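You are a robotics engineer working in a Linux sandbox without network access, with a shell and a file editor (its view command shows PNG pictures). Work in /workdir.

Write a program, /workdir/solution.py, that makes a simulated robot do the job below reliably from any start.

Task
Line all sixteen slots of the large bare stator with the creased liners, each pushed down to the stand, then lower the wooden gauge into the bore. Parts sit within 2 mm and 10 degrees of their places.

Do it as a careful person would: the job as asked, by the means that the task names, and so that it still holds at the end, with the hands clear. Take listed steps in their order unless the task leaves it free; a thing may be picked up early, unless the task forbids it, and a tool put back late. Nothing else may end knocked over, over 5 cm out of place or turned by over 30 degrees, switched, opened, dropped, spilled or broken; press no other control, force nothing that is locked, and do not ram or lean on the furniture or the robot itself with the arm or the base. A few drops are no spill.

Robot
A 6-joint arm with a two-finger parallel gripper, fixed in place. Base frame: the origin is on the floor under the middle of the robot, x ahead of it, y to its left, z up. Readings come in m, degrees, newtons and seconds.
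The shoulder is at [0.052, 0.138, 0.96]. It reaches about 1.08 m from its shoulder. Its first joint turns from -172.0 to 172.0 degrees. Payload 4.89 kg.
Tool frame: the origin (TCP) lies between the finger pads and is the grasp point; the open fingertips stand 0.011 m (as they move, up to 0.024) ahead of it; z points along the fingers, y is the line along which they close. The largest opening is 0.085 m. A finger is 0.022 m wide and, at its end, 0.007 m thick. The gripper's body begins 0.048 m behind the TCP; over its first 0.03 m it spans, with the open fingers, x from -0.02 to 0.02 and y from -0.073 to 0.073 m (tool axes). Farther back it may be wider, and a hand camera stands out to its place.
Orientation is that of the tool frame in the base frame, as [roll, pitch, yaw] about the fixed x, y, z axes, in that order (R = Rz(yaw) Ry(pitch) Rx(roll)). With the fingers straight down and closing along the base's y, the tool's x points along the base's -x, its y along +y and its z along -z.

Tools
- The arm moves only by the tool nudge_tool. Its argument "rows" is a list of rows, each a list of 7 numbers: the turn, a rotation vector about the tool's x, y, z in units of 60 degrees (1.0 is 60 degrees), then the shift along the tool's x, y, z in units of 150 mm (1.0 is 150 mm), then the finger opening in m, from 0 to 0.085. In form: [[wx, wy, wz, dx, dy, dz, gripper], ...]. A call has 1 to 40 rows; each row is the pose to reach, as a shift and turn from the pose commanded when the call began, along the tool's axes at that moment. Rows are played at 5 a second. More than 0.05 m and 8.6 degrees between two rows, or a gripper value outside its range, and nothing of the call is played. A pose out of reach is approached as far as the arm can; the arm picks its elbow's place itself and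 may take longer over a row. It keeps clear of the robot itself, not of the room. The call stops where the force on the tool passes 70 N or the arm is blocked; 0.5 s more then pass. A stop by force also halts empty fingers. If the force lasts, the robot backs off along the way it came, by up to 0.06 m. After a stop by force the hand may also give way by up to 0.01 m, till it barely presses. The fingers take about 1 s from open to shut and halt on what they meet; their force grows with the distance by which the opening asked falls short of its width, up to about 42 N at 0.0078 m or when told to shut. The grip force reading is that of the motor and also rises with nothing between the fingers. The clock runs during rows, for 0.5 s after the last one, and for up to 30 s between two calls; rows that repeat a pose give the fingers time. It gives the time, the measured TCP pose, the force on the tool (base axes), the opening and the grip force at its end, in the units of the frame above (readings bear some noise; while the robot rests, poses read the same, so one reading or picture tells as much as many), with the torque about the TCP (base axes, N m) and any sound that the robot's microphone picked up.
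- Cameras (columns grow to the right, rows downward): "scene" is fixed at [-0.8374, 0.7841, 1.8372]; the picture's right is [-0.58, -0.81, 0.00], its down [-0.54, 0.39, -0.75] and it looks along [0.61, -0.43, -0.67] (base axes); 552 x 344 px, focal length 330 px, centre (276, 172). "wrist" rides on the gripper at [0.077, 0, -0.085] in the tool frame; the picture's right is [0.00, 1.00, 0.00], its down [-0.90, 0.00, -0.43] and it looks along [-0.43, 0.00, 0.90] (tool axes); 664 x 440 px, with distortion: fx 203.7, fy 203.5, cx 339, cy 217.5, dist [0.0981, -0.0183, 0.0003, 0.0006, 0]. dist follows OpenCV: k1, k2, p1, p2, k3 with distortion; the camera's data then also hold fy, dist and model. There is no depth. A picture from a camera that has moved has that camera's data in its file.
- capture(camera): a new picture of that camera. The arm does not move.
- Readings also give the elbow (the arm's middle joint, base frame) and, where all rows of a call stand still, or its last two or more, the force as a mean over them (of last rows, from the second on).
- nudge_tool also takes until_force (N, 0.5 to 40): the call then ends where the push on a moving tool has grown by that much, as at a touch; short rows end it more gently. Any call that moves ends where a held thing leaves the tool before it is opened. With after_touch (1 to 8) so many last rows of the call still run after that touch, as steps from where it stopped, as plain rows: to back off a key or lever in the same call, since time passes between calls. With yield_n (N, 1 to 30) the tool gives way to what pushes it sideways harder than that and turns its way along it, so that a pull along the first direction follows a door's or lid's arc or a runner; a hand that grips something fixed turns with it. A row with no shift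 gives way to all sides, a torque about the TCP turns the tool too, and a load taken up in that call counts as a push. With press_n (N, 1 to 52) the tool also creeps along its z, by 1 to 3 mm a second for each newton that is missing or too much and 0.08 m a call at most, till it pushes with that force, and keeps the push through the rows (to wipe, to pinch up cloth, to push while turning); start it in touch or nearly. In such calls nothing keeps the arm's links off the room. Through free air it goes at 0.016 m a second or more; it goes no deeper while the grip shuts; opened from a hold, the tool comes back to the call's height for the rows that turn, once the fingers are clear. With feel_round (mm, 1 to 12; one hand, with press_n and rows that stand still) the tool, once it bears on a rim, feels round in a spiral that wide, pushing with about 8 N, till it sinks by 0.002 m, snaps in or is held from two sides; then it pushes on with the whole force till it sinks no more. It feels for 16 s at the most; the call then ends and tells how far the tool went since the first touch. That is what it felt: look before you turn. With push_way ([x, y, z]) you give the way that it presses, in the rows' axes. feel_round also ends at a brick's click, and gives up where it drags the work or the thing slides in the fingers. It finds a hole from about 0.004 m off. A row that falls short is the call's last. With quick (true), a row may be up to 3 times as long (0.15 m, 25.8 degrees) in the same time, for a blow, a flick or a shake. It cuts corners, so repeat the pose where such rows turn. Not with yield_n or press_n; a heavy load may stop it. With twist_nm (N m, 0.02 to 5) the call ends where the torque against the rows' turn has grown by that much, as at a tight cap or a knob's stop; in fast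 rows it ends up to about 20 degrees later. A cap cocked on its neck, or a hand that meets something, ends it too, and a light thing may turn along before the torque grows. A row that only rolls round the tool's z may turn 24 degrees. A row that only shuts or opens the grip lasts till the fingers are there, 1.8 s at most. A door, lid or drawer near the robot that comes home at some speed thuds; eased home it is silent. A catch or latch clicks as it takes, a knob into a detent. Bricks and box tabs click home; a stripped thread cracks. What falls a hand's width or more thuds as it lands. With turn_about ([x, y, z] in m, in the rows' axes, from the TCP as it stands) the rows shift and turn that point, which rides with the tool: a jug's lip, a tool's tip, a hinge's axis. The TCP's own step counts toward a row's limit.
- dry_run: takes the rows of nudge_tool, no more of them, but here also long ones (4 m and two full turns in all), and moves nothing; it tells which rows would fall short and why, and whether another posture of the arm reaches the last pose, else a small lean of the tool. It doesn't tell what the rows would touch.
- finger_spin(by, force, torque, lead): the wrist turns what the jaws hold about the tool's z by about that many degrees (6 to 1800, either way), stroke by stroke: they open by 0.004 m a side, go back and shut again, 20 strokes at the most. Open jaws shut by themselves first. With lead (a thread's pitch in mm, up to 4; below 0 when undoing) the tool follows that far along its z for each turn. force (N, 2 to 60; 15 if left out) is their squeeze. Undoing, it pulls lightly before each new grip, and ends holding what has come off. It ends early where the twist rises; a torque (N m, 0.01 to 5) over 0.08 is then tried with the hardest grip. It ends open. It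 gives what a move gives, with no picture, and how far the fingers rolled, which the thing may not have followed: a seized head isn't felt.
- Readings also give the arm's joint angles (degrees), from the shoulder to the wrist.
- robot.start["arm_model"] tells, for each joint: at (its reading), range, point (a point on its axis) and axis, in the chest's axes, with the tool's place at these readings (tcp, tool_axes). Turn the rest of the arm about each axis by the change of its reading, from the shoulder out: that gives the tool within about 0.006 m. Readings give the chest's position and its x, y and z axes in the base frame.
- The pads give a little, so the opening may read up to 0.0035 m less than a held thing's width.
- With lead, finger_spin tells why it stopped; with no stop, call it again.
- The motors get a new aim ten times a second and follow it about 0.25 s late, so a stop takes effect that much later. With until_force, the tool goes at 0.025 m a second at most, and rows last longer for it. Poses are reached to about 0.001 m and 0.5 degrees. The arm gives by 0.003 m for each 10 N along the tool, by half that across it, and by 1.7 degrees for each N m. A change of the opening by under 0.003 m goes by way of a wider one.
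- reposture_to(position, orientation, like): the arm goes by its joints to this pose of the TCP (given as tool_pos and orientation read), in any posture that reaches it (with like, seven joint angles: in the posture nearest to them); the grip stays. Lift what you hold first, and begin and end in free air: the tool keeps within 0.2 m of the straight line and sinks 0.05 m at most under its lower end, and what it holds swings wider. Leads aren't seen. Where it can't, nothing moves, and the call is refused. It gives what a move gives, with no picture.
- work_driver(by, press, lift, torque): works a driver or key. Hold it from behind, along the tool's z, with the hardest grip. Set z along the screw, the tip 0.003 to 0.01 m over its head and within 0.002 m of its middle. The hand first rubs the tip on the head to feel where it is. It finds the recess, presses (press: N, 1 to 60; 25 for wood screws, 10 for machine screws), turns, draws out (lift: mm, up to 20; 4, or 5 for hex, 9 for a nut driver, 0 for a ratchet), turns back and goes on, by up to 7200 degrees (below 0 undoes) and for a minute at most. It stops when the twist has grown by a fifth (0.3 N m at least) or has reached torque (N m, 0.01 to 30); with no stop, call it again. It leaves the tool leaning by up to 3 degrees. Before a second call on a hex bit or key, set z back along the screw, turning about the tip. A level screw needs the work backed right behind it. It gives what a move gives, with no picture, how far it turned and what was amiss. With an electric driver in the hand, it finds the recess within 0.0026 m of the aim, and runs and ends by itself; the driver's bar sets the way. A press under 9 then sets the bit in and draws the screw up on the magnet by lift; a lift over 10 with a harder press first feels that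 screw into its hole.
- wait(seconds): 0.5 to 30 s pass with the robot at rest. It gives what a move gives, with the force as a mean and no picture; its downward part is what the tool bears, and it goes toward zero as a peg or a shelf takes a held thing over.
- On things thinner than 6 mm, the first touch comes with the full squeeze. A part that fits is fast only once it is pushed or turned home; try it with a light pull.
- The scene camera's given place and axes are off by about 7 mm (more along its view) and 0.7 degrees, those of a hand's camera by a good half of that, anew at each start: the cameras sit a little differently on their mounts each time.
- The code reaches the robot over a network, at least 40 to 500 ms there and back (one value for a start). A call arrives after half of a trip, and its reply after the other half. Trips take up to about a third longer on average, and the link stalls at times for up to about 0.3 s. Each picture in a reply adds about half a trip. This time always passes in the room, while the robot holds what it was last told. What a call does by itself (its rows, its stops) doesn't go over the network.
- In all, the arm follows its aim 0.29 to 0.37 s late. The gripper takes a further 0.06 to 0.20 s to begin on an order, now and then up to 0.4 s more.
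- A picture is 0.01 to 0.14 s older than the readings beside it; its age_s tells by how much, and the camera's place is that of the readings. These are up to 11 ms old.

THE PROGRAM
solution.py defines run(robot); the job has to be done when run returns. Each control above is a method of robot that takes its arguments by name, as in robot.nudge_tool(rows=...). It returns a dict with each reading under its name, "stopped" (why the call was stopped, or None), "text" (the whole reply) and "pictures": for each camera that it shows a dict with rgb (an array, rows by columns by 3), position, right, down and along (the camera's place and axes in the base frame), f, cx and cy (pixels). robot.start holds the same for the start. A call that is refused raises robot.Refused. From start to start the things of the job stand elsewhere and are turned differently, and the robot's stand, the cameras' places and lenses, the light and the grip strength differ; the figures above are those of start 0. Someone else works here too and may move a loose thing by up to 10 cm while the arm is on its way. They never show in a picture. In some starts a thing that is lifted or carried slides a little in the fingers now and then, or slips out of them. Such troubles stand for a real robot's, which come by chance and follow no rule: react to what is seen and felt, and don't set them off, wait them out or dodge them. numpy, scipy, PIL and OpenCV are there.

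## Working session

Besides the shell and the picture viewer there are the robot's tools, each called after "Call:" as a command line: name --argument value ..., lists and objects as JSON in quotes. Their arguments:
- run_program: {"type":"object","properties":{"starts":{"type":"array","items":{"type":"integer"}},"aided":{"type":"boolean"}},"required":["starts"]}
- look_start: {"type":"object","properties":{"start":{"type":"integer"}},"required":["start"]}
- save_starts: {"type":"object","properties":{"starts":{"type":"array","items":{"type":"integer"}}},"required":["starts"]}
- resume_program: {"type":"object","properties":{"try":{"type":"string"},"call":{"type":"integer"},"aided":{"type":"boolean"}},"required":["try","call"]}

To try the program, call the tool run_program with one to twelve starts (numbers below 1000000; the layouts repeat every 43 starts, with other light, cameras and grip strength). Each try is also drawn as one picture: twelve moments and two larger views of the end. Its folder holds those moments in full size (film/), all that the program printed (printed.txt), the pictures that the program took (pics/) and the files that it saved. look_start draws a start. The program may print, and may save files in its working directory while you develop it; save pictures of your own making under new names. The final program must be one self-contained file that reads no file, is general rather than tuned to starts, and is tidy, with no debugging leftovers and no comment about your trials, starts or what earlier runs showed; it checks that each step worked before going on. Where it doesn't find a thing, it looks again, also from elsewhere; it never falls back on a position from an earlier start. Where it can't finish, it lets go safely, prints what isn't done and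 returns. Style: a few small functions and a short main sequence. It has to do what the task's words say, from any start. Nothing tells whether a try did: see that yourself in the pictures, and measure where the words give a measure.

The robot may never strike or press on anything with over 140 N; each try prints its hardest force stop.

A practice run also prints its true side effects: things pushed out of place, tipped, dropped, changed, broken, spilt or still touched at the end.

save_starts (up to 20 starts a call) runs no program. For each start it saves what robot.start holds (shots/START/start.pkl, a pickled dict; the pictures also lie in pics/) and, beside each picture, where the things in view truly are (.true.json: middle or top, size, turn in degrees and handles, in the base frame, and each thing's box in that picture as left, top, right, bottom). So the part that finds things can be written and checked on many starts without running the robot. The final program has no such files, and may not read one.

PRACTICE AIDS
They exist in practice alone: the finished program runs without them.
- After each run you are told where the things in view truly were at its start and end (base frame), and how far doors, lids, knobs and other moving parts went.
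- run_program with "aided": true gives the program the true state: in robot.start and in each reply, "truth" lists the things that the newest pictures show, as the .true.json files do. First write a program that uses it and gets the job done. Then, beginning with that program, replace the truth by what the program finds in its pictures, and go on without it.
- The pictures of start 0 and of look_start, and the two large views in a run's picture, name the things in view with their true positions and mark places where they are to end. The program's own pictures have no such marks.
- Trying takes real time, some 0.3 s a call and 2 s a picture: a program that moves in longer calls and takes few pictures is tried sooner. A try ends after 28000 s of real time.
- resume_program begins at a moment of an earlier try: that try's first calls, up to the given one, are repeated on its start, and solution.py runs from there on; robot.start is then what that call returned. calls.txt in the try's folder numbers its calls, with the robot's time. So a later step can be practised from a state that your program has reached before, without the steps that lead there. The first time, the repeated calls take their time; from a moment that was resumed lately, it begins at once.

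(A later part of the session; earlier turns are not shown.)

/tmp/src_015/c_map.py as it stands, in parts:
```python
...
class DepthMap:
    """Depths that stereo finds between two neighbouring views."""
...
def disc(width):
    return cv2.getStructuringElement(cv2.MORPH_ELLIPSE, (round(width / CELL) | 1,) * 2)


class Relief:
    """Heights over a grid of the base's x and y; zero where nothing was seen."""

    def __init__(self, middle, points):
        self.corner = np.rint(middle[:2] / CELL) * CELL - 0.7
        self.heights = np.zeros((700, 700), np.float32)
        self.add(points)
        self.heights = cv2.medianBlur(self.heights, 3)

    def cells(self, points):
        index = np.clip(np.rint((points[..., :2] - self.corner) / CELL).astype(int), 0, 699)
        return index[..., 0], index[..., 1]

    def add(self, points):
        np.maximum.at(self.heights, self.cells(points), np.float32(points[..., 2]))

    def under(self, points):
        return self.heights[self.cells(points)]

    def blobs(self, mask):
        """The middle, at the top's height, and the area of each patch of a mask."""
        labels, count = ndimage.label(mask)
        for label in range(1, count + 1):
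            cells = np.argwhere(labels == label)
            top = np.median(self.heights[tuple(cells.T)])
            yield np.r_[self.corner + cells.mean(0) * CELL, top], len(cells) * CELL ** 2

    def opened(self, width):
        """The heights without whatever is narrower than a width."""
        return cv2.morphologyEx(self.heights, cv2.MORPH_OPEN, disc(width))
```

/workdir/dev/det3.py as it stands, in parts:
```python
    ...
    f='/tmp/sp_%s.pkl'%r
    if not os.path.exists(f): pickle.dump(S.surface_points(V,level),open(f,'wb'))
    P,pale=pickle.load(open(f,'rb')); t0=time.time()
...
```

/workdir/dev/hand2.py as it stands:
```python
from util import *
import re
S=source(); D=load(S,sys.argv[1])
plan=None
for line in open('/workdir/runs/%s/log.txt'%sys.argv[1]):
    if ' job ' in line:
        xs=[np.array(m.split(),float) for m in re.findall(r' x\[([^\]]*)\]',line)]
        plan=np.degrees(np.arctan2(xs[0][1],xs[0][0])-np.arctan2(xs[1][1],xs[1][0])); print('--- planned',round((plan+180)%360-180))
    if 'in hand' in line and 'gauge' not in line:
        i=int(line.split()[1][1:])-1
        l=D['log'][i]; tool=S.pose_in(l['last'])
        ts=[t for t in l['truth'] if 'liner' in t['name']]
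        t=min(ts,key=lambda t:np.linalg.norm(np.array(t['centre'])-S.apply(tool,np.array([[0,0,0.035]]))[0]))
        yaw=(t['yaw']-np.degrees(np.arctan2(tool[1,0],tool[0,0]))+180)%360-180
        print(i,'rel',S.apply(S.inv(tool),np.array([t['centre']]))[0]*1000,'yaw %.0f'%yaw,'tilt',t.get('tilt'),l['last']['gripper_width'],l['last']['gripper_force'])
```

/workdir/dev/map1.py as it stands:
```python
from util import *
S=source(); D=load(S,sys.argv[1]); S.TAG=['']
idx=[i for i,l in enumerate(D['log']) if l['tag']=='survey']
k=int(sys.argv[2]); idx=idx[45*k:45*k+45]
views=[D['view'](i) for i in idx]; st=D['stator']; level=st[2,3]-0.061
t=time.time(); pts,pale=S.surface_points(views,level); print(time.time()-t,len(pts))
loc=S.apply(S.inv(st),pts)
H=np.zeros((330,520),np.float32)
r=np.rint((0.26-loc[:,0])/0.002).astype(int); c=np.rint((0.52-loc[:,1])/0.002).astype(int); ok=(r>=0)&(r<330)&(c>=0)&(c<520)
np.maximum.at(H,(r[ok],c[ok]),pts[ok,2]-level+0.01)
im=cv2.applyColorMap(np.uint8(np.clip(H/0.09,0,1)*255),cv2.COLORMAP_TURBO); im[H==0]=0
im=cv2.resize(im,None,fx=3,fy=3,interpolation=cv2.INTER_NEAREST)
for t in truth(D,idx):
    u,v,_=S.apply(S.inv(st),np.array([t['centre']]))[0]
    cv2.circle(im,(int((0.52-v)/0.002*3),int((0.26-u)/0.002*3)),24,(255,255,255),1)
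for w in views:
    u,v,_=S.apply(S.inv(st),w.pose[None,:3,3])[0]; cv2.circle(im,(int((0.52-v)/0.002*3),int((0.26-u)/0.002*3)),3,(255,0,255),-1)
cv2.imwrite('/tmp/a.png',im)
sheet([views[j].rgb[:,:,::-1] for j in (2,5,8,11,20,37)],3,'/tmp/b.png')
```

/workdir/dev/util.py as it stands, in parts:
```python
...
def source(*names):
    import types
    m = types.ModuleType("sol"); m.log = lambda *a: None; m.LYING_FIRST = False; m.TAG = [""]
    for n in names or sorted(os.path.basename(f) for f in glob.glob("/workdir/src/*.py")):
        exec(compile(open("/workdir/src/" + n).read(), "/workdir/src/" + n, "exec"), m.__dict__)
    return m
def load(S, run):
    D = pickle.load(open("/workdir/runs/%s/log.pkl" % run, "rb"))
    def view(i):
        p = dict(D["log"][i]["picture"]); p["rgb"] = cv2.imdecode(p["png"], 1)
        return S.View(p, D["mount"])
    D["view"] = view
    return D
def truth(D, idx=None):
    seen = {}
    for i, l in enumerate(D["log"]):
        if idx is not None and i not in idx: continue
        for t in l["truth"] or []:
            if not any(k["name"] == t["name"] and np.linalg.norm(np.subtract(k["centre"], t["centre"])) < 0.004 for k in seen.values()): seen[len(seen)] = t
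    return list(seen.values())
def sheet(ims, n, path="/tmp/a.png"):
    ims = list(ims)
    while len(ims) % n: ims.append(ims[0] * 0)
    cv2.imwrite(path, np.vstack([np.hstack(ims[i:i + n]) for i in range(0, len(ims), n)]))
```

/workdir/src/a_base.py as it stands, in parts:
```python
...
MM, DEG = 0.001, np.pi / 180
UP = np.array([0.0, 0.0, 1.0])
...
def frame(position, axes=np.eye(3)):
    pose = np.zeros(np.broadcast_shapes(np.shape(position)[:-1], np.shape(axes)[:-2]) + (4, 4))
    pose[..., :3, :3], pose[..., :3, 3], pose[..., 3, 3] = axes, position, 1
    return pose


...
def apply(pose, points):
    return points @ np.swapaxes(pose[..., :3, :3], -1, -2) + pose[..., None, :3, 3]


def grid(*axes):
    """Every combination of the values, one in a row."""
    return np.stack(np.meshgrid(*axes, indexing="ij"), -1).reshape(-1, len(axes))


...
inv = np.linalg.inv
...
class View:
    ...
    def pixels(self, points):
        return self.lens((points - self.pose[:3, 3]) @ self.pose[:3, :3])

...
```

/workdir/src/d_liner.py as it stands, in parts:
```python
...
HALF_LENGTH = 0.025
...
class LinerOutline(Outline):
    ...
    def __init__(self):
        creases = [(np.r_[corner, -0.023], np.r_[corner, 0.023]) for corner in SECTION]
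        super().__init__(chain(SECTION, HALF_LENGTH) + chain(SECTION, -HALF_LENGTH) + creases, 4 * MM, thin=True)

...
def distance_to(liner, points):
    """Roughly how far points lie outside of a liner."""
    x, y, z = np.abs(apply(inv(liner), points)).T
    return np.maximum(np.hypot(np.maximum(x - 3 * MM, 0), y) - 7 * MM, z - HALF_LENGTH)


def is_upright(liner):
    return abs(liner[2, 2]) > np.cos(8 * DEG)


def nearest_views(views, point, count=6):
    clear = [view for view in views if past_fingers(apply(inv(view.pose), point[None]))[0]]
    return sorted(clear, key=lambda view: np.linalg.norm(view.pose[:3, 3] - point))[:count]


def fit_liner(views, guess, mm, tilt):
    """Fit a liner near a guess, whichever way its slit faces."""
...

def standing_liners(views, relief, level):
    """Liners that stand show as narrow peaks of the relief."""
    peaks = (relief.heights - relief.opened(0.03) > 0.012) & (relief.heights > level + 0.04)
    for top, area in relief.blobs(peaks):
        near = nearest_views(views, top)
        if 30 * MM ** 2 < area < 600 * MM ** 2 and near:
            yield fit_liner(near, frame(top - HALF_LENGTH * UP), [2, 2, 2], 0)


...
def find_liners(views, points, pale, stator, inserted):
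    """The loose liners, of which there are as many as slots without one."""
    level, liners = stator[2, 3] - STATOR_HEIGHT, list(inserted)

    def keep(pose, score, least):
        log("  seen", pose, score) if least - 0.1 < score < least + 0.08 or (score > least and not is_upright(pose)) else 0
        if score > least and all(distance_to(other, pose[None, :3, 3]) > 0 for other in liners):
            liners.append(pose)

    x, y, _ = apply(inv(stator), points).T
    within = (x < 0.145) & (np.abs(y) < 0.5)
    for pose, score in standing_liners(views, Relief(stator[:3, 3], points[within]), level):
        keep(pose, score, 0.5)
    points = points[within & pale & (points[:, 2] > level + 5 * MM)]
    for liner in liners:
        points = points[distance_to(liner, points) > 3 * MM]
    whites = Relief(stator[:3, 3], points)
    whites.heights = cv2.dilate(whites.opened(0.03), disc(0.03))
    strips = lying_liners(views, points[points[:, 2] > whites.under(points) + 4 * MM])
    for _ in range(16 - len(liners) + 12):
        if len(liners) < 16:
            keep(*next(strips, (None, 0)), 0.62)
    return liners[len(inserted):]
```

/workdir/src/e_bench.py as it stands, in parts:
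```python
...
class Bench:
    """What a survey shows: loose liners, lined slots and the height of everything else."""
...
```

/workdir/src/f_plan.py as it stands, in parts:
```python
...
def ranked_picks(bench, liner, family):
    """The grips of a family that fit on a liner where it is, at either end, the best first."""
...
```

View /workdir/runs/018_start2/film.png

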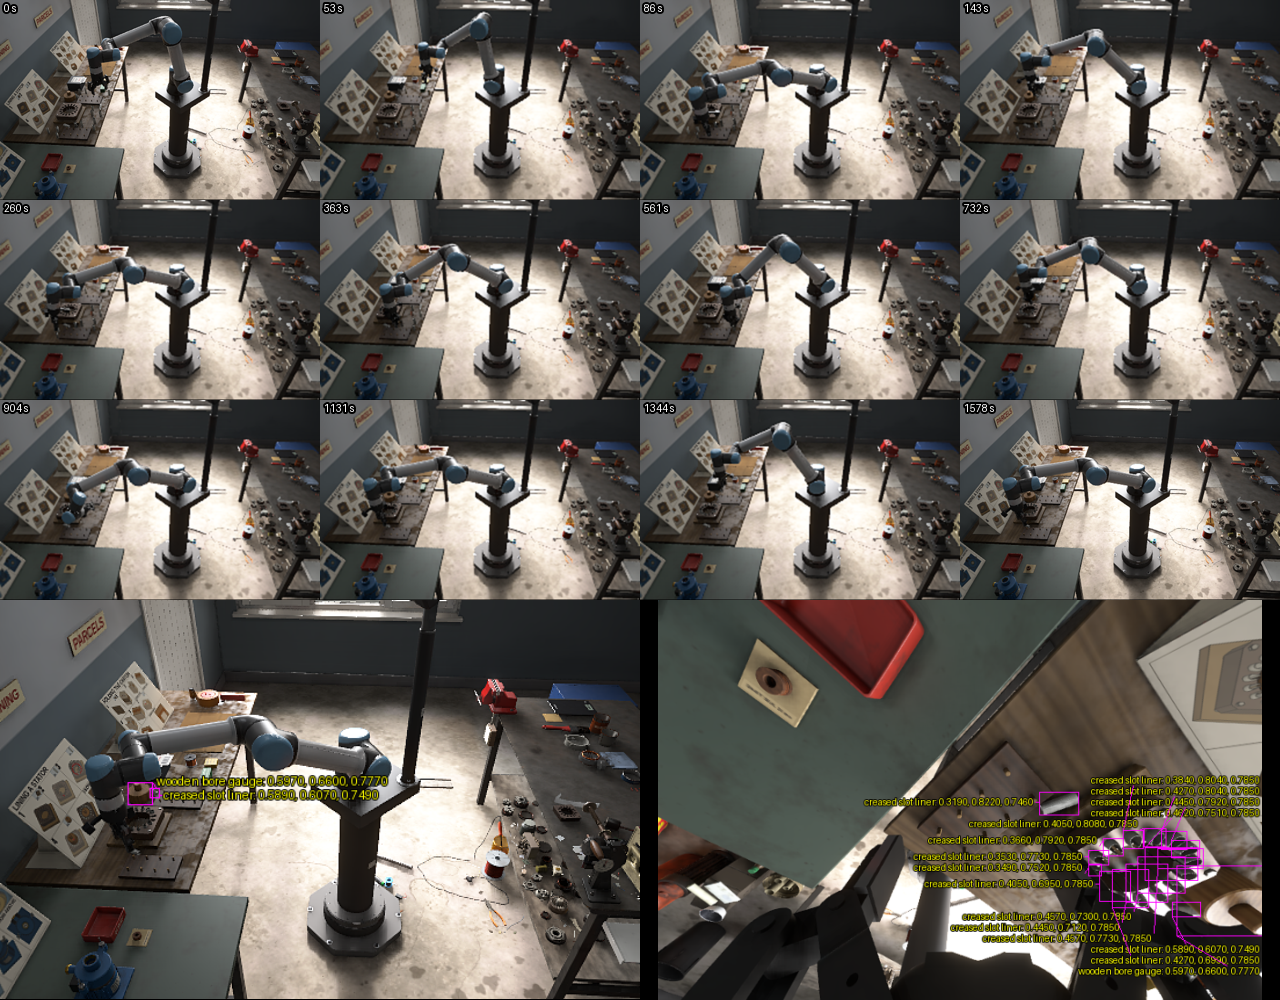

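```bash
cd /workdir/dev && cat > sim3.py <<'E'
from util import *
S=source(); S.TAG=['']; globals().update({k:v for k,v in S.__dict__.items() if not k.startswith('__') and k not in('load','truth','sheet','source')})
def fmt(v): return "<%s z%s x%s>" % ((v[:3, 3] * 1000).round(0), v[:3, 2].round(2), v[:3, 0].round(2))
D=load(S,sys.argv[1]); k=int(sys.argv[2])
idx=[i for i,l in enumerate(D['log']) if l['tag']=='survey'][45*k:45*k+45]; V=[D['view'](i) for i in idx]; st=D['stator']
b=Bench(V,st); ims=[]
np.set_printoptions(threshold=99999,linewidth=250)
for L in b.liners:
    if is_upright(L): continue
    print(fmt(L),fmt(inv(st)@L))
    for fam in (FROM_ASIDE,ANYHOW):
        p=ranked_picks(b,L,fam); print(len(p),[(round(k.cost,1),round(k.width,3)) for k in p[:5]])
    g=grid(np.arange(0.048,-0.05,-0.006),np.arange(0.048,-0.05,-0.004),[0]); P=apply(frame(L[:3,3],st[:3,:3]),g)
    if len(sys.argv)>3:
        for r in np.int32(np.rint((b.relief.under(P)-b.level)*1000)).reshape(-1,25): print(' '.join('%2d'%v if v else ' .' for v in r))
    for w in nearest_views(V,L[:3,3],8)[::2]:
        x,y=np.int32(w.pixels(L[:3,3])); ims.append(cv2.resize(cv2.getRectSubPix(w.rgb[...,::-1].copy(),(130,130),(float(x),float(y))),None,fx=2.5,fy=2.5,interpolation=cv2.INTER_CUBIC))
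sheet(ims,4)
E
python3 sim3.py 018_start2 1 m
```

```text
<[320. 823. 749.] z[ 0.91  0.42 -0.02] x[ 0.39 -0.82  0.42]> <[-10. 111. -52.] z[ 0.94 -0.35 -0.02] x[-0.31 -0.85  0.42]>
0 []
0 []
 .  .  .  .  .  .  .  .  .  .  .  .  .  .  .  .  . 22 22 20 20 62 64 64 62
 .  .  .  .  .  .  .  .  .  .  .  .  .  .  .  .  8 22 22 22 22 62 62 28 28
 .  .  .  .  .  .  .  .  .  .  .  .  .  .  .  . 12 22 22 22 22 62 62 60 30
 .  .  .  .  .  .  .  .  .  .  .  .  .  .  .  . 10 20 22 22 26 62 62 60 60
 .  .  .  .  .  .  .  .  .  .  .  .  .  .  .  8  8 20 20 20 22 62 62 62 60
 .  .  .  .  .  .  .  .  .  .  .  .  .  . 18 18 18 20 22 22 22 60 62 60 60
 .  .  .  .  .  .  .  .  .  .  .  .  .  . 16 16 16 20 22 22 28 60 62 62 62
12 12 10 12 10 12 10  .  .  .  .  .  .  .  .  . 16 20 22 22 30 62 62 62 64
16 16 16 14 16 16 14  8  .  .  .  .  .  .  .  . 10 22 22 26 26 62 64 64 66
16 16 16 16 16 16 16 10  .  .  .  .  .  .  .  . 10 22 22 20 22 62 64 64 66
16 16 16 16 16 16 16 14  .  .  .  .  .  .  8  8  8 20 22 22 26 62 64 64 64
18 32 30 16 18 18 16 14 10  .  .  .  .  .  8  8  8 20 22 24 24 64 64 66 66
18 30 28 18 18 18 16 14  .  .  .  .  .  .  8  .  8 20 22 22 60 64 64 66 66
18 18 18 18 18 18 16 14  8  .  .  .  .  8  8  . 10 20 24 24 26 64 64 66 66
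18 18 18 18 18 16 16 14  8  8  8  .  .  8  8  .  8 22 24 24 24 64 64 66 66
18 18 18 18 18 16 16 12  8  8  8  8  8  8  8  8  8 22 22 22 22 62 64 66 66
18 18 18 18 18 16 16 12  8  .  .  .  .  .  .  .  8 22 22 24 24 62 64 66 68
<[589. 608. 749.] z[ 1.    0.06 -0.01] x[-0.04  0.47 -0.88]> <[  28. -231.  -52.] z[ 0.75 -0.66 -0.01] x[ 0.3   0.36 -0.88]>
0 []
0 []
46 46 74 76 76 74 74 74 48 46 46 46 46 46 46 44  .  .  .  .  .  .  .  .  .
46 74 76 76 76 74 76 74 74 46 46 46 46 46 46 44 42  .  .  .  .  .  .  .  .
46 46 76 76 76 76 74 74 46 46 46 44 46 46 44 44  .  .  .  .  .  .  .  .  .
46 46 46 46 74 74 48 46 46 46 46 46 46 46 44 44 10  .  .  .  .  .  .  .  .
46 46 46 46 46 46 46 46 46 46 46 46 46 46 44 40  .  .  .  8  .  .  .  .  .
46 46 46 46 46 46 46 46 46 46 46 46 46 44 22 20  .  .  .  8  8  .  .  .  .
46 46 46 46 46 46 46 46 46 46 46 44 36 40 40 22  8  8  8  8  .  .  .  .  .
46 46 46 46 46 46 46 46 46 46 44 44 22 22 36 10 10 10 10  .  .  .  .  .  .
 . 44 44 44 44 44 44 38 30 14 14 42 44 10 10 10 10 10  8  .  .  .  .  .  .
 .  .  .  .  .  .  8  .  . 14 14  .  . 10 10 10  8  8  .  .  .  .  .  .  .
 .  .  .  .  .  .  .  .  .  .  .  .  .  . 10  8  .  .  .  .  .  .  .  .  .
 8 10  8  8  .  .  .  8 12 14 12 10 10 10  8  .  .  .  .  .  .  .  .  .  .
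12 14 12 14 14 12 14 12 14 14 14 12 12 10 10  8  .  .  .  .  .  .  .  .  .
14 16 16 16 16 16 16 14 16 16 16 14 14 14 14 10  .  .  .  .  .  .  .  .  .
16 16 16 16 16 16 16 16 16 16 16 16 16 16 14 10  .  .  .  .  .  .  .  .  .
16 16 16 16 16 16 18 18 16 16 16 16 16 16 14  8  .  .  .  .  .  .  .  .  .
18 16 16 16 18 18 18 18 18 30 26 20 18 16 14 10  .  .  .  .  .  .  .  .  .
```

View /tmp/a.png

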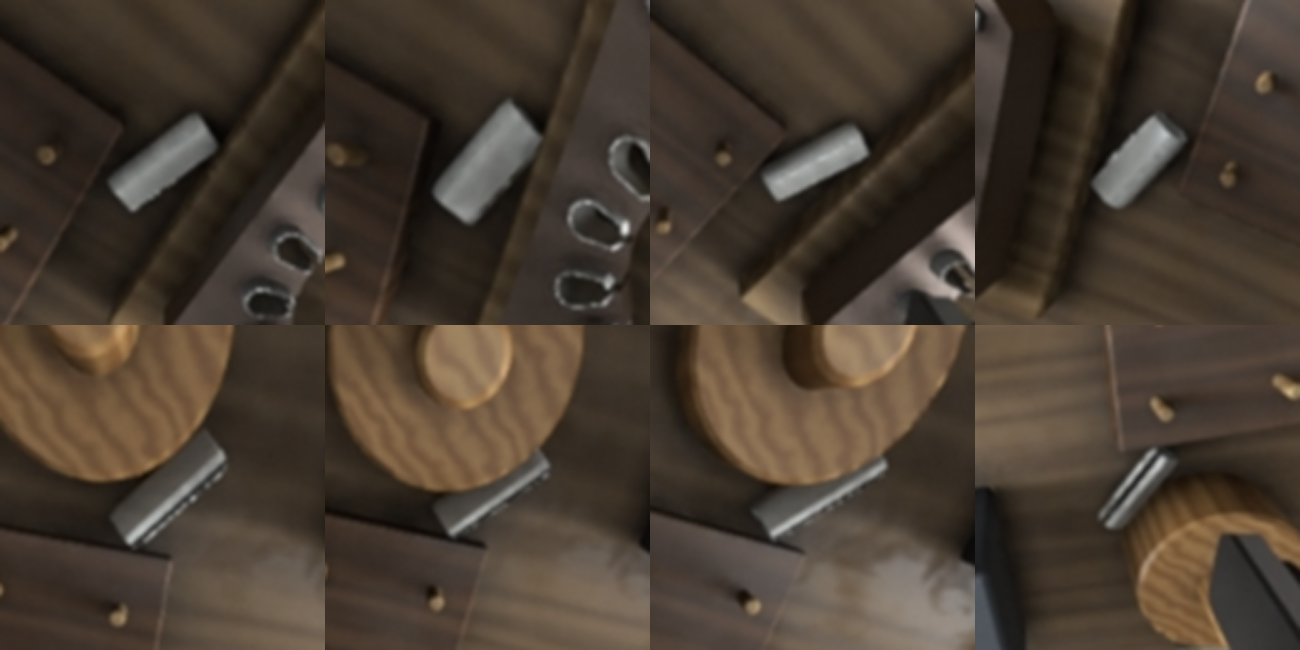

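```bash
cd /workdir/dev && sed -i 's/os.path.exists(f): pickle/os.path.exists(f) or os.environ.get("NEW"): pickle/' det3.py && (python3 det3.py 018_start27 018_start26 & python3 det3.py 018_start2 015_start26; wait); python3 hand2.py 018_start26 | grep "^91 "; grep -B3 -A3 "left the tool" ../runs/014_start27/log.txt | sed 's/  */ /g' | cut -c1-200; python3 map1.py 018_start27 0
```

```text
018_start27 14 21s stand true min 0.68 dz 1.5 false max 0.47 strip false [0.45 0.49 0.54]
   missed [([-0.24, 0.2, -0.04], 0), ([-0.24, 0.14, -0.04], 0)]
018_start2 15 23s stand true min 0.62 dz 1.0 false max 0.44 strip false [0.45 0.48 0.5 ]
      0.74 [-0.   0.5  2.1] 88 90
      0.75 [ 0.3 -0.5  1. ] 90 90
   missed [([0.03, -0.23, -0.05], 90)]
018_start26 15 16s stand true min 0.60 dz 1.7 false max 0.45 strip false [0.36 0.42 0.53]
      0.70 [-0.5 -0.7  2.4] 88 90
      0.74 [ 0.5 -1.1  0.6] 90 90
      0.75 [-0.4 -0.4  1.6] 90 90
      0.75 [ 0.6 -0.5  1.7] 90 90
   missed [([-0.24, 0.17, -0.04], 0)]
015_start26 15 15s stand true min 0.60 dz 1.7 false max 0.44 strip false [0.28 0.38 0.44]
      0.70 [-0.4 -0.8  1.7] 88 90
      0.76 [ 0.1 -0.3  1.5] 90 90
      0.74 [ 0.6 -1.1  0.4] 90 90
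      0.74 [ 0.7 -0.6  1. ] 90 90
   missed [([-0.24, 0.17, -0.04], 0)]
91 rel [-14.48   0.52  26.45] yaw -44 tilt 1 0.018 25.3
c247 p90 closer 0.731 <[-0.3 -0.4 0.9] z[0. 0. 1.] x[1. 0.01 0. ]>
c249 p90 pick [-0.14 -0.14 0.12]
c254 p91 in hand 0.652 0.691 [ 0.21 -0.55 -0.65] [ 0.47 -0.04 -0.2 ] w 19.700
c255 p91 reply: stopped in row 6: the held thing left the tool; the commanded pose is now the measured one | []
c255 p91 above [ 0.39 -0.14 6.15]
c256 p91 insert 0 [ -0.67 0.08 -20.05] [-0.100 -0.500 0.300]
c260 p91 push False -5.926
13.318104028701782 356579
```

View /tmp/a.png

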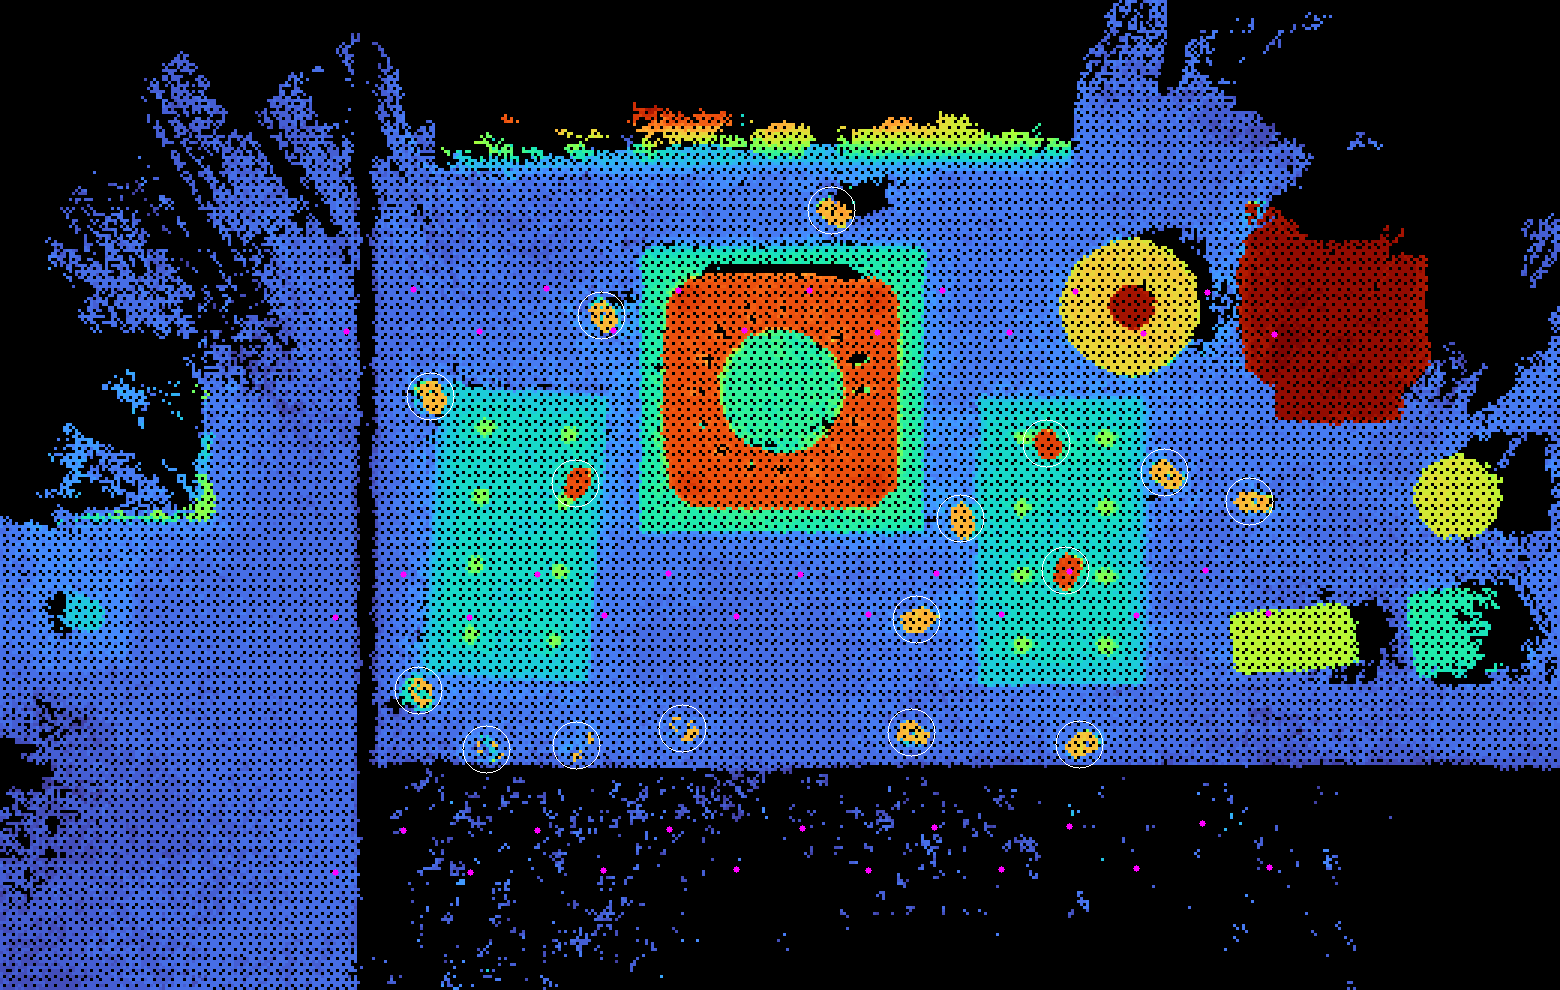

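```bash
cd /workdir/dev && python3 - <<'E'
from util import *
S=source(); D=load(S,'018_start27'); st=D['stator']
idx=[i for i,l in enumerate(D['log']) if l['tag']=='survey'][:45]; V=[D['view'](i) for i in idx]
P=S.apply(st,np.array([[-0.24,0.17,-0.03]]))[0]
ims=[]
for k in (9,10,11,12):
    ims.append(V[k].rgb[...,::-1].copy()); x,y=np.int32(V[k].pixels(P)); cv2.circle(ims[-1],(int(x),int(y)),60,(0,0,255),1)
for k in (10,11):
    m=S.DepthMap(V[k],V[k+1],0.74); h=m.eye[2]-m.depth*(-m.axes[2,2])-0.73
    im=cv2.applyColorMap(np.uint8(np.clip(np.nan_to_num(h)/0.09,0,1)*255),cv2.COLORMAP_TURBO); ims.append(cv2.resize(im,(664,440),interpolation=cv2.INTER_NEAREST))
sheet(ims,2)
E
```

```text
(no output)
```

View /tmp/a.png

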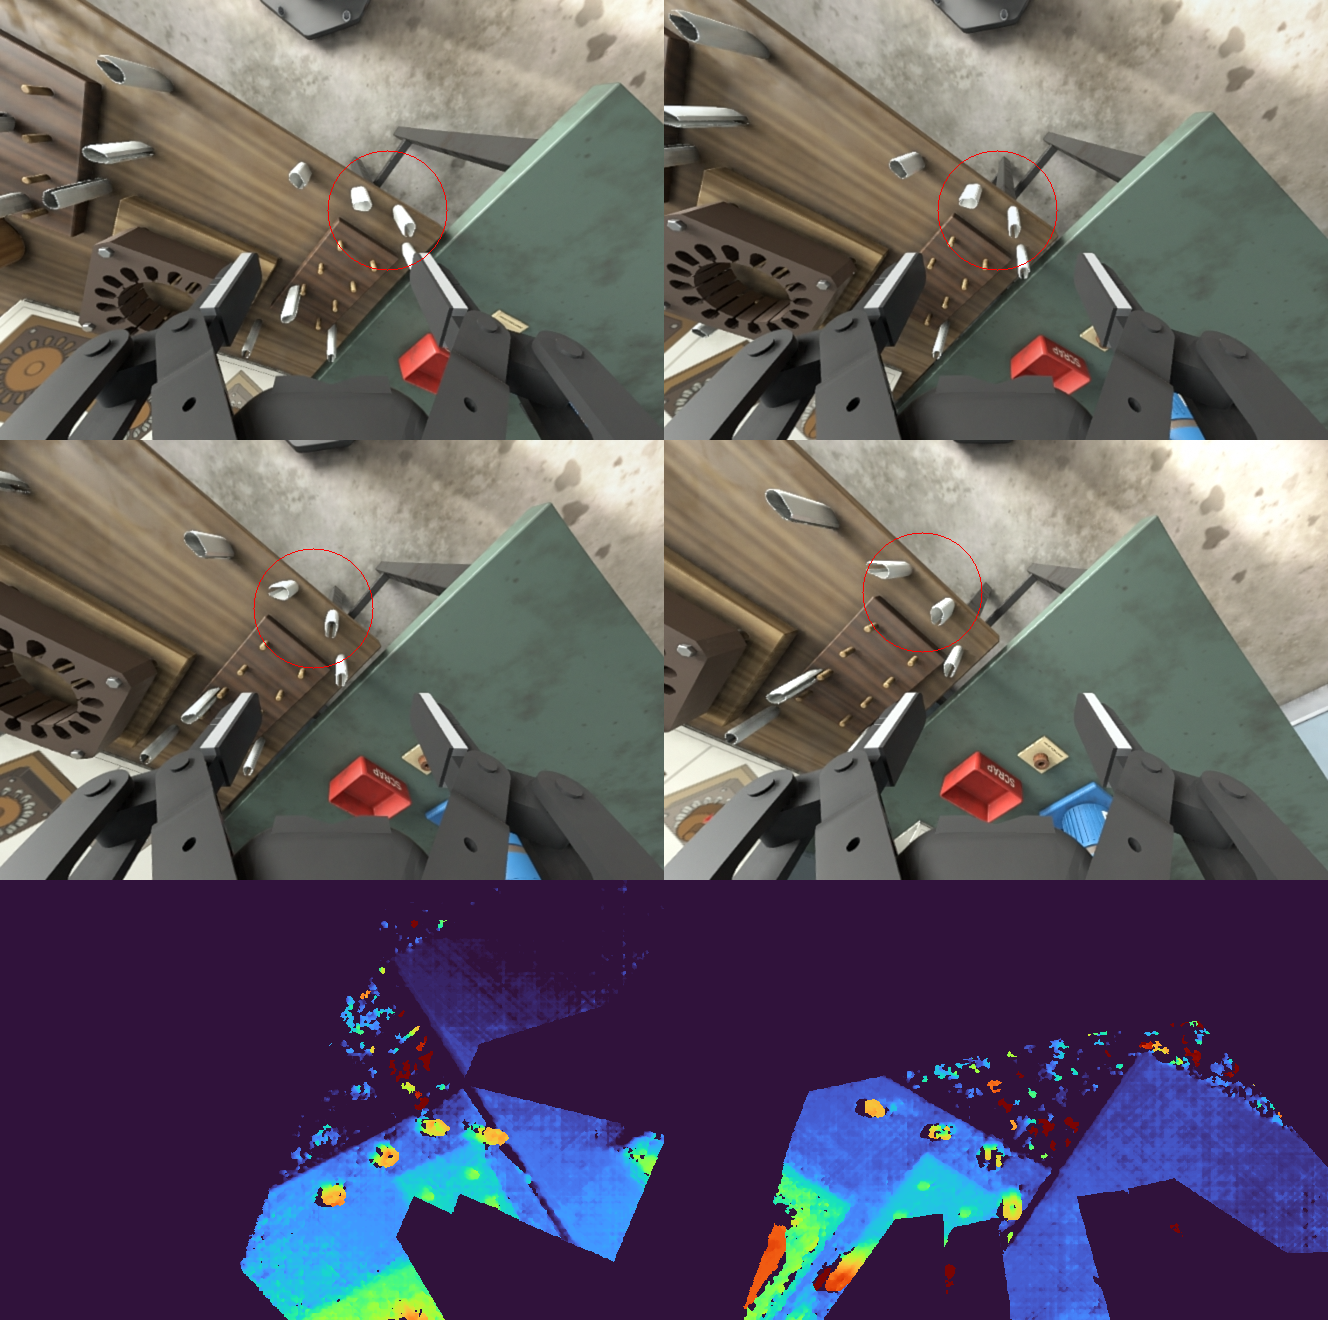

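```bash
cd /workdir && python3 - <<'E'
def sub(path, a, b):
    s=open(path).read(); assert s.count(a)==1, (path, a, s.count(a)); open(path,'w').write(s.replace(a,b))
sub('src/c_map.py','''        self.add(points)
        self.heights = cv2.medianBlur(self.heights, 3)
''','''        np.maximum.at(self.heights, self.cells(points), np.float32(points[:, 2]))
        self.heights = cv2.medianBlur(cv2.morphologyEx(self.heights, cv2.MORPH_CLOSE, disc(holes)), 3)
''')
sub('src/c_map.py','def __init__(self, middle, points):','def __init__(self, middle, points, holes=0.0):')
sub('src/c_map.py','''    def add(self, points):
        np.maximum.at(self.heights, self.cells(points), np.float32(points[..., 2]))

''','')
sub('src/d_liner.py','''def standing_liners(views, relief, level):
    """Liners that stand show as narrow peaks of the relief."""
    peaks = (relief.heights - relief.opened(0.03) > 0.012) & (relief.heights > level + 0.04)
    for top, area in relief.blobs(peaks):
        near = nearest_views(views, top)
        if 30 * MM ** 2 < area < 600 * MM ** 2 and near:
            yield fit_liner(near, frame(top - HALF_LENGTH * UP), [2, 2, 2], 0)
''','''def standing_liners(views, relief, level):
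    """Liners that stand show as narrow peaks of the relief."""
    peaks = (relief.heights - relief.opened(0.03) > 0.012) & (relief.heights > level + 0.03)
    for top, area in relief.blobs(peaks):
        near, middle = nearest_views(views, top), np.r_[top[:2], max(top[2] - HALF_LENGTH, level + HALF_LENGTH)]
        if 10 * MM ** 2 < area < 700 * MM ** 2 and near:
            yield fit_liner(near, frame(middle), [2.5, 2.5, 2], 0)
''')
sub('src/d_liner.py','''    for pose, score in standing_liners(views, Relief(stator[:3, 3], points[within]), level):
        keep(pose, score, 0.5)
''','''    for holes in (0, 0.012):
        for pose, score in standing_liners(views, Relief(stator[:3, 3], points[within], holes), level):
            keep(pose, score, 0.53)
        for liner in liners:
            within &= distance_to(liner, points) > 4 * MM
''')
sub('src/d_liner.py','''    for liner in liners:
        points = points[distance_to(liner, points) > 3 * MM]
    whites''','''    whites''')
sub('src/d_liner.py','0.62)','0.6)')
E
cd dev; (python3 det3.py 018_start27 018_start26 013_start0 013_start1 013_start11 013_start12 013_start18 013_start2 > /tmp/o1 & python3 det3.py 018_start2 018_start21 014_start27 013_start21 013_start26 013_start28 013_start35 013_start41 013_start5 > /tmp/o2; wait); cat /tmp/o1 /tmp/o2 | grep -v "^      \|missed \[\]"
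```

```text
018_start27 15 57s stand true min 0.68 dz 1.4 false max 0.48 strip false [0.44 0.5  0.54]
   missed [([-0.24, 0.14, -0.04], 0)]
018_start26 16 44s stand true min 0.60 dz 1.6 false max 0.45 strip false []
013_start0 15 59s stand true min 0.70 dz 1.0 false max 0.46 strip false [0.42 0.45 0.49]
   missed [([0.11, -0.27, -0.04], 0)]
013_start1 15 60s stand true min 0.72 dz 1.2 false max 0.47 strip false [0.37 0.39 0.44]
   missed [([0.1, -0.28, -0.04], 0)]
013_start11 15 27s stand true min 0.74 dz 0.8 false max 0.50 strip false [0.28 0.38 0.52]
   missed [([-0.09, 0.23, -0.02], 0)]
013_start12 16 48s stand true min 0.70 dz 0.7 false max 0.45 strip false [0.43 0.46 0.62]
   missed [([0.1, 0.13, -0.04], 0)]
013_start18 15 54s stand true min 0.59 dz 0.9 false max 0.45 strip false [0.46 0.49 0.54]
   missed [([0.11, -0.28, -0.04], 0)]
013_start2 16 45s stand true min 0.65 dz 0.8 false max 0.43 strip false [0.39 0.45]
018_start2 15 55s stand true min 0.62 dz 1.0 false max 0.44 strip false [0.44 0.5  0.5 ]
   missed [([0.03, -0.23, -0.05], 90)]
018_start21 16 45s stand true min 0.53 dz 1.6 false max 0.46 strip false []
014_start27 15 60s stand true min 0.66 dz 1.5 false max 0.49 strip false [0.47 0.47 0.58]
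   missed [([-0.24, 0.2, -0.04], 0)]
013_start21 15 53s stand true min 0.62 dz 1.8 false max 0.47 strip false [0.33 0.34 0.42]
   missed [([0.12, 0.08, -0.04], 0)]
013_start26 16 40s stand true min 0.58 dz 1.7 false max 0.44 strip false []
013_start28 16 40s stand true min 0.71 dz 0.7 false max 0.45 strip false []
013_start35 16 36s stand true min 0.69 dz 0.7 false max 0.50 strip false []
013_start41 15 55s stand true min 0.72 dz 0.7 false max 0.49 strip false [0.46 0.48 0.5 ]
   missed [([0.09, 0.16, -0.04], 0)]
013_start5 16 28s stand true min 0.66 dz 0.8 false max 0.46 strip false [0.39 0.61 0.64]
   missed [([-0.24, 0.24, -0.04], 0), ([0.02, -0.27, -0.04], 0)]
```

```bash
cd /workdir && sed -n '/^def standing_liners/,$p' src/d_liner.py && cd dev && python3 - <<'E'
from util import *
S=source()
for r,(u,v) in (('018_start27',(-0.24,0.14)),('018_start27',(-0.24,0.2)),('014_start27',(-0.24,0.2)),('018_start26',(-0.24,0.17))):
    D=load(S,r); P,pale=pickle.load(open('/tmp/sp_%s.pkl'%r,'rb')); st=D['stator']
    L=[t for t in truth(D,range(56)) if 'slot liner' in t['name']]
    t=min(L,key=lambda t:np.linalg.norm(S.apply(S.inv(st),np.array([t['centre']]))[0][:2]-(u,v)))
    n=np.linalg.norm(P[:,:2]-t['centre'][:2],axis=1)<0.013
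    h=(P[n,2]-0.74)*1000
    print(r,np.histogram(h,np.arange(5,65,5))[0],np.histogram(h[pale[n]],np.arange(5,65,5))[0])
E
```

```text
def standing_liners(views, relief, level):
    """Liners that stand show as narrow peaks of the relief."""
    peaks = (relief.heights - relief.opened(0.03) > 0.012) & (relief.heights > level + 0.03)
    for top, area in relief.blobs(peaks):
        near, middle = nearest_views(views, top), np.r_[top[:2], max(top[2] - HALF_LENGTH, level + HALF_LENGTH)]
        if 10 * MM ** 2 < area < 700 * MM ** 2 and near:
            yield fit_liner(near, frame(middle), [2.5, 2.5, 2], 0)


def lying_liners(views, points):
    """Liners that lie or lean show as strips of pale points."""
    while len(points):
        tree = cKDTree(points)
        crowd = tree.query_ball_point(points, 0.01, return_length=True)
        seed = points[crowd.argmax()]
        near, seen_in = points[tree.query_ball_point(seed, 0.05)], nearest_views(views, seed)
        if crowd.max() < 25 or not seen_in:
            return

        def filled(steps):
            x, y, z = np.moveaxis(apply(inv(laid(steps)), near[::2]), -1, 0)
            return np.exp(-((x * x + y * y) / 0.007 ** 2) ** 2 - (z / HALF_LENGTH) ** 8).sum(1) / 150

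        def laid(steps):
            return frame(seed) @ turn("z", steps[..., 5]) @ turn("y", np.pi / 2) @ offset(steps * [1, 1, 1, 0, 1, 0])

        strip = laid(max((search(filled, [0.003, 0.005, 0.012, 0, 0.4, 0.4], np.eye(6)[5] * angle, count=100, rounds=8)
                          for angle in np.arange(4) * np.pi / 4), key=lambda found: found[1])[0])
        pose, score = fit_liner(seen_in, shift(z=-3 * MM) @ strip, [2, 2, 3], 5)
        yield pose, score
        points = points[(distance_to(pose, points) > 3 * MM) & (np.linalg.norm(points - seed, axis=1) > 0.01)]


def find_liners(views, points, pale, stator, inserted):
    """The loose liners, of which there are as many as slots without one."""
    level, liners = stator[2, 3] - STATOR_HEIGHT, list(inserted)

    def keep(pose, score, least):
        log("  seen", pose, score) if least - 0.1 < score < least + 0.08 or (score > least and not is_upright(pose)) else 0
        if score > least and all(distance_to(other, pose[None, :3, 3]) > 0 for other in liners):
            liners.append(pose)

    x, y, _ = apply(inv(stator), points).T
    within = (x < 0.145) & (np.abs(y) < 0.5)
    for holes in (0, 0.012):
        for pose, score in standing_liners(views, Relief(stator[:3, 3], points[within], holes), level):
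            keep(pose, score, 0.53)
        for liner in liners:
            within &= distance_to(liner, points) > 4 * MM
    points = points[within & pale & (points[:, 2] > level + 5 * MM)]
    whites = Relief(stator[:3, 3], points)
    whites.heights = cv2.dilate(whites.opened(0.03), disc(0.03))
    strips = lying_liners(views, points[points[:, 2] > whites.under(points) + 4 * MM])
    for _ in range(16 - len(liners) + 12):
        if len(liners) < 16:
            keep(*next(strips, (None, 0)), 0.6)
    return liners[len(inserted):]


018_start27 [82  7  2  0  0  0  0  1 10  8  0] [44  7  2  0  0  0  0  1  9  8  0]
018_start27 [62 26 16  5  0  0  1  0  6  7  0] [41 21 15  4  0  0  1  0  6  7  0]
014_start27 [38 10  5  0  0  0  0  0  0  0  0] [6 1 5 0 0 0 0 0 0 0 0]
018_start26 [127 110  16   0   0   0   0   0   4   6   0] [79 77 10  0  0  0  0  0  4  6  0]
```

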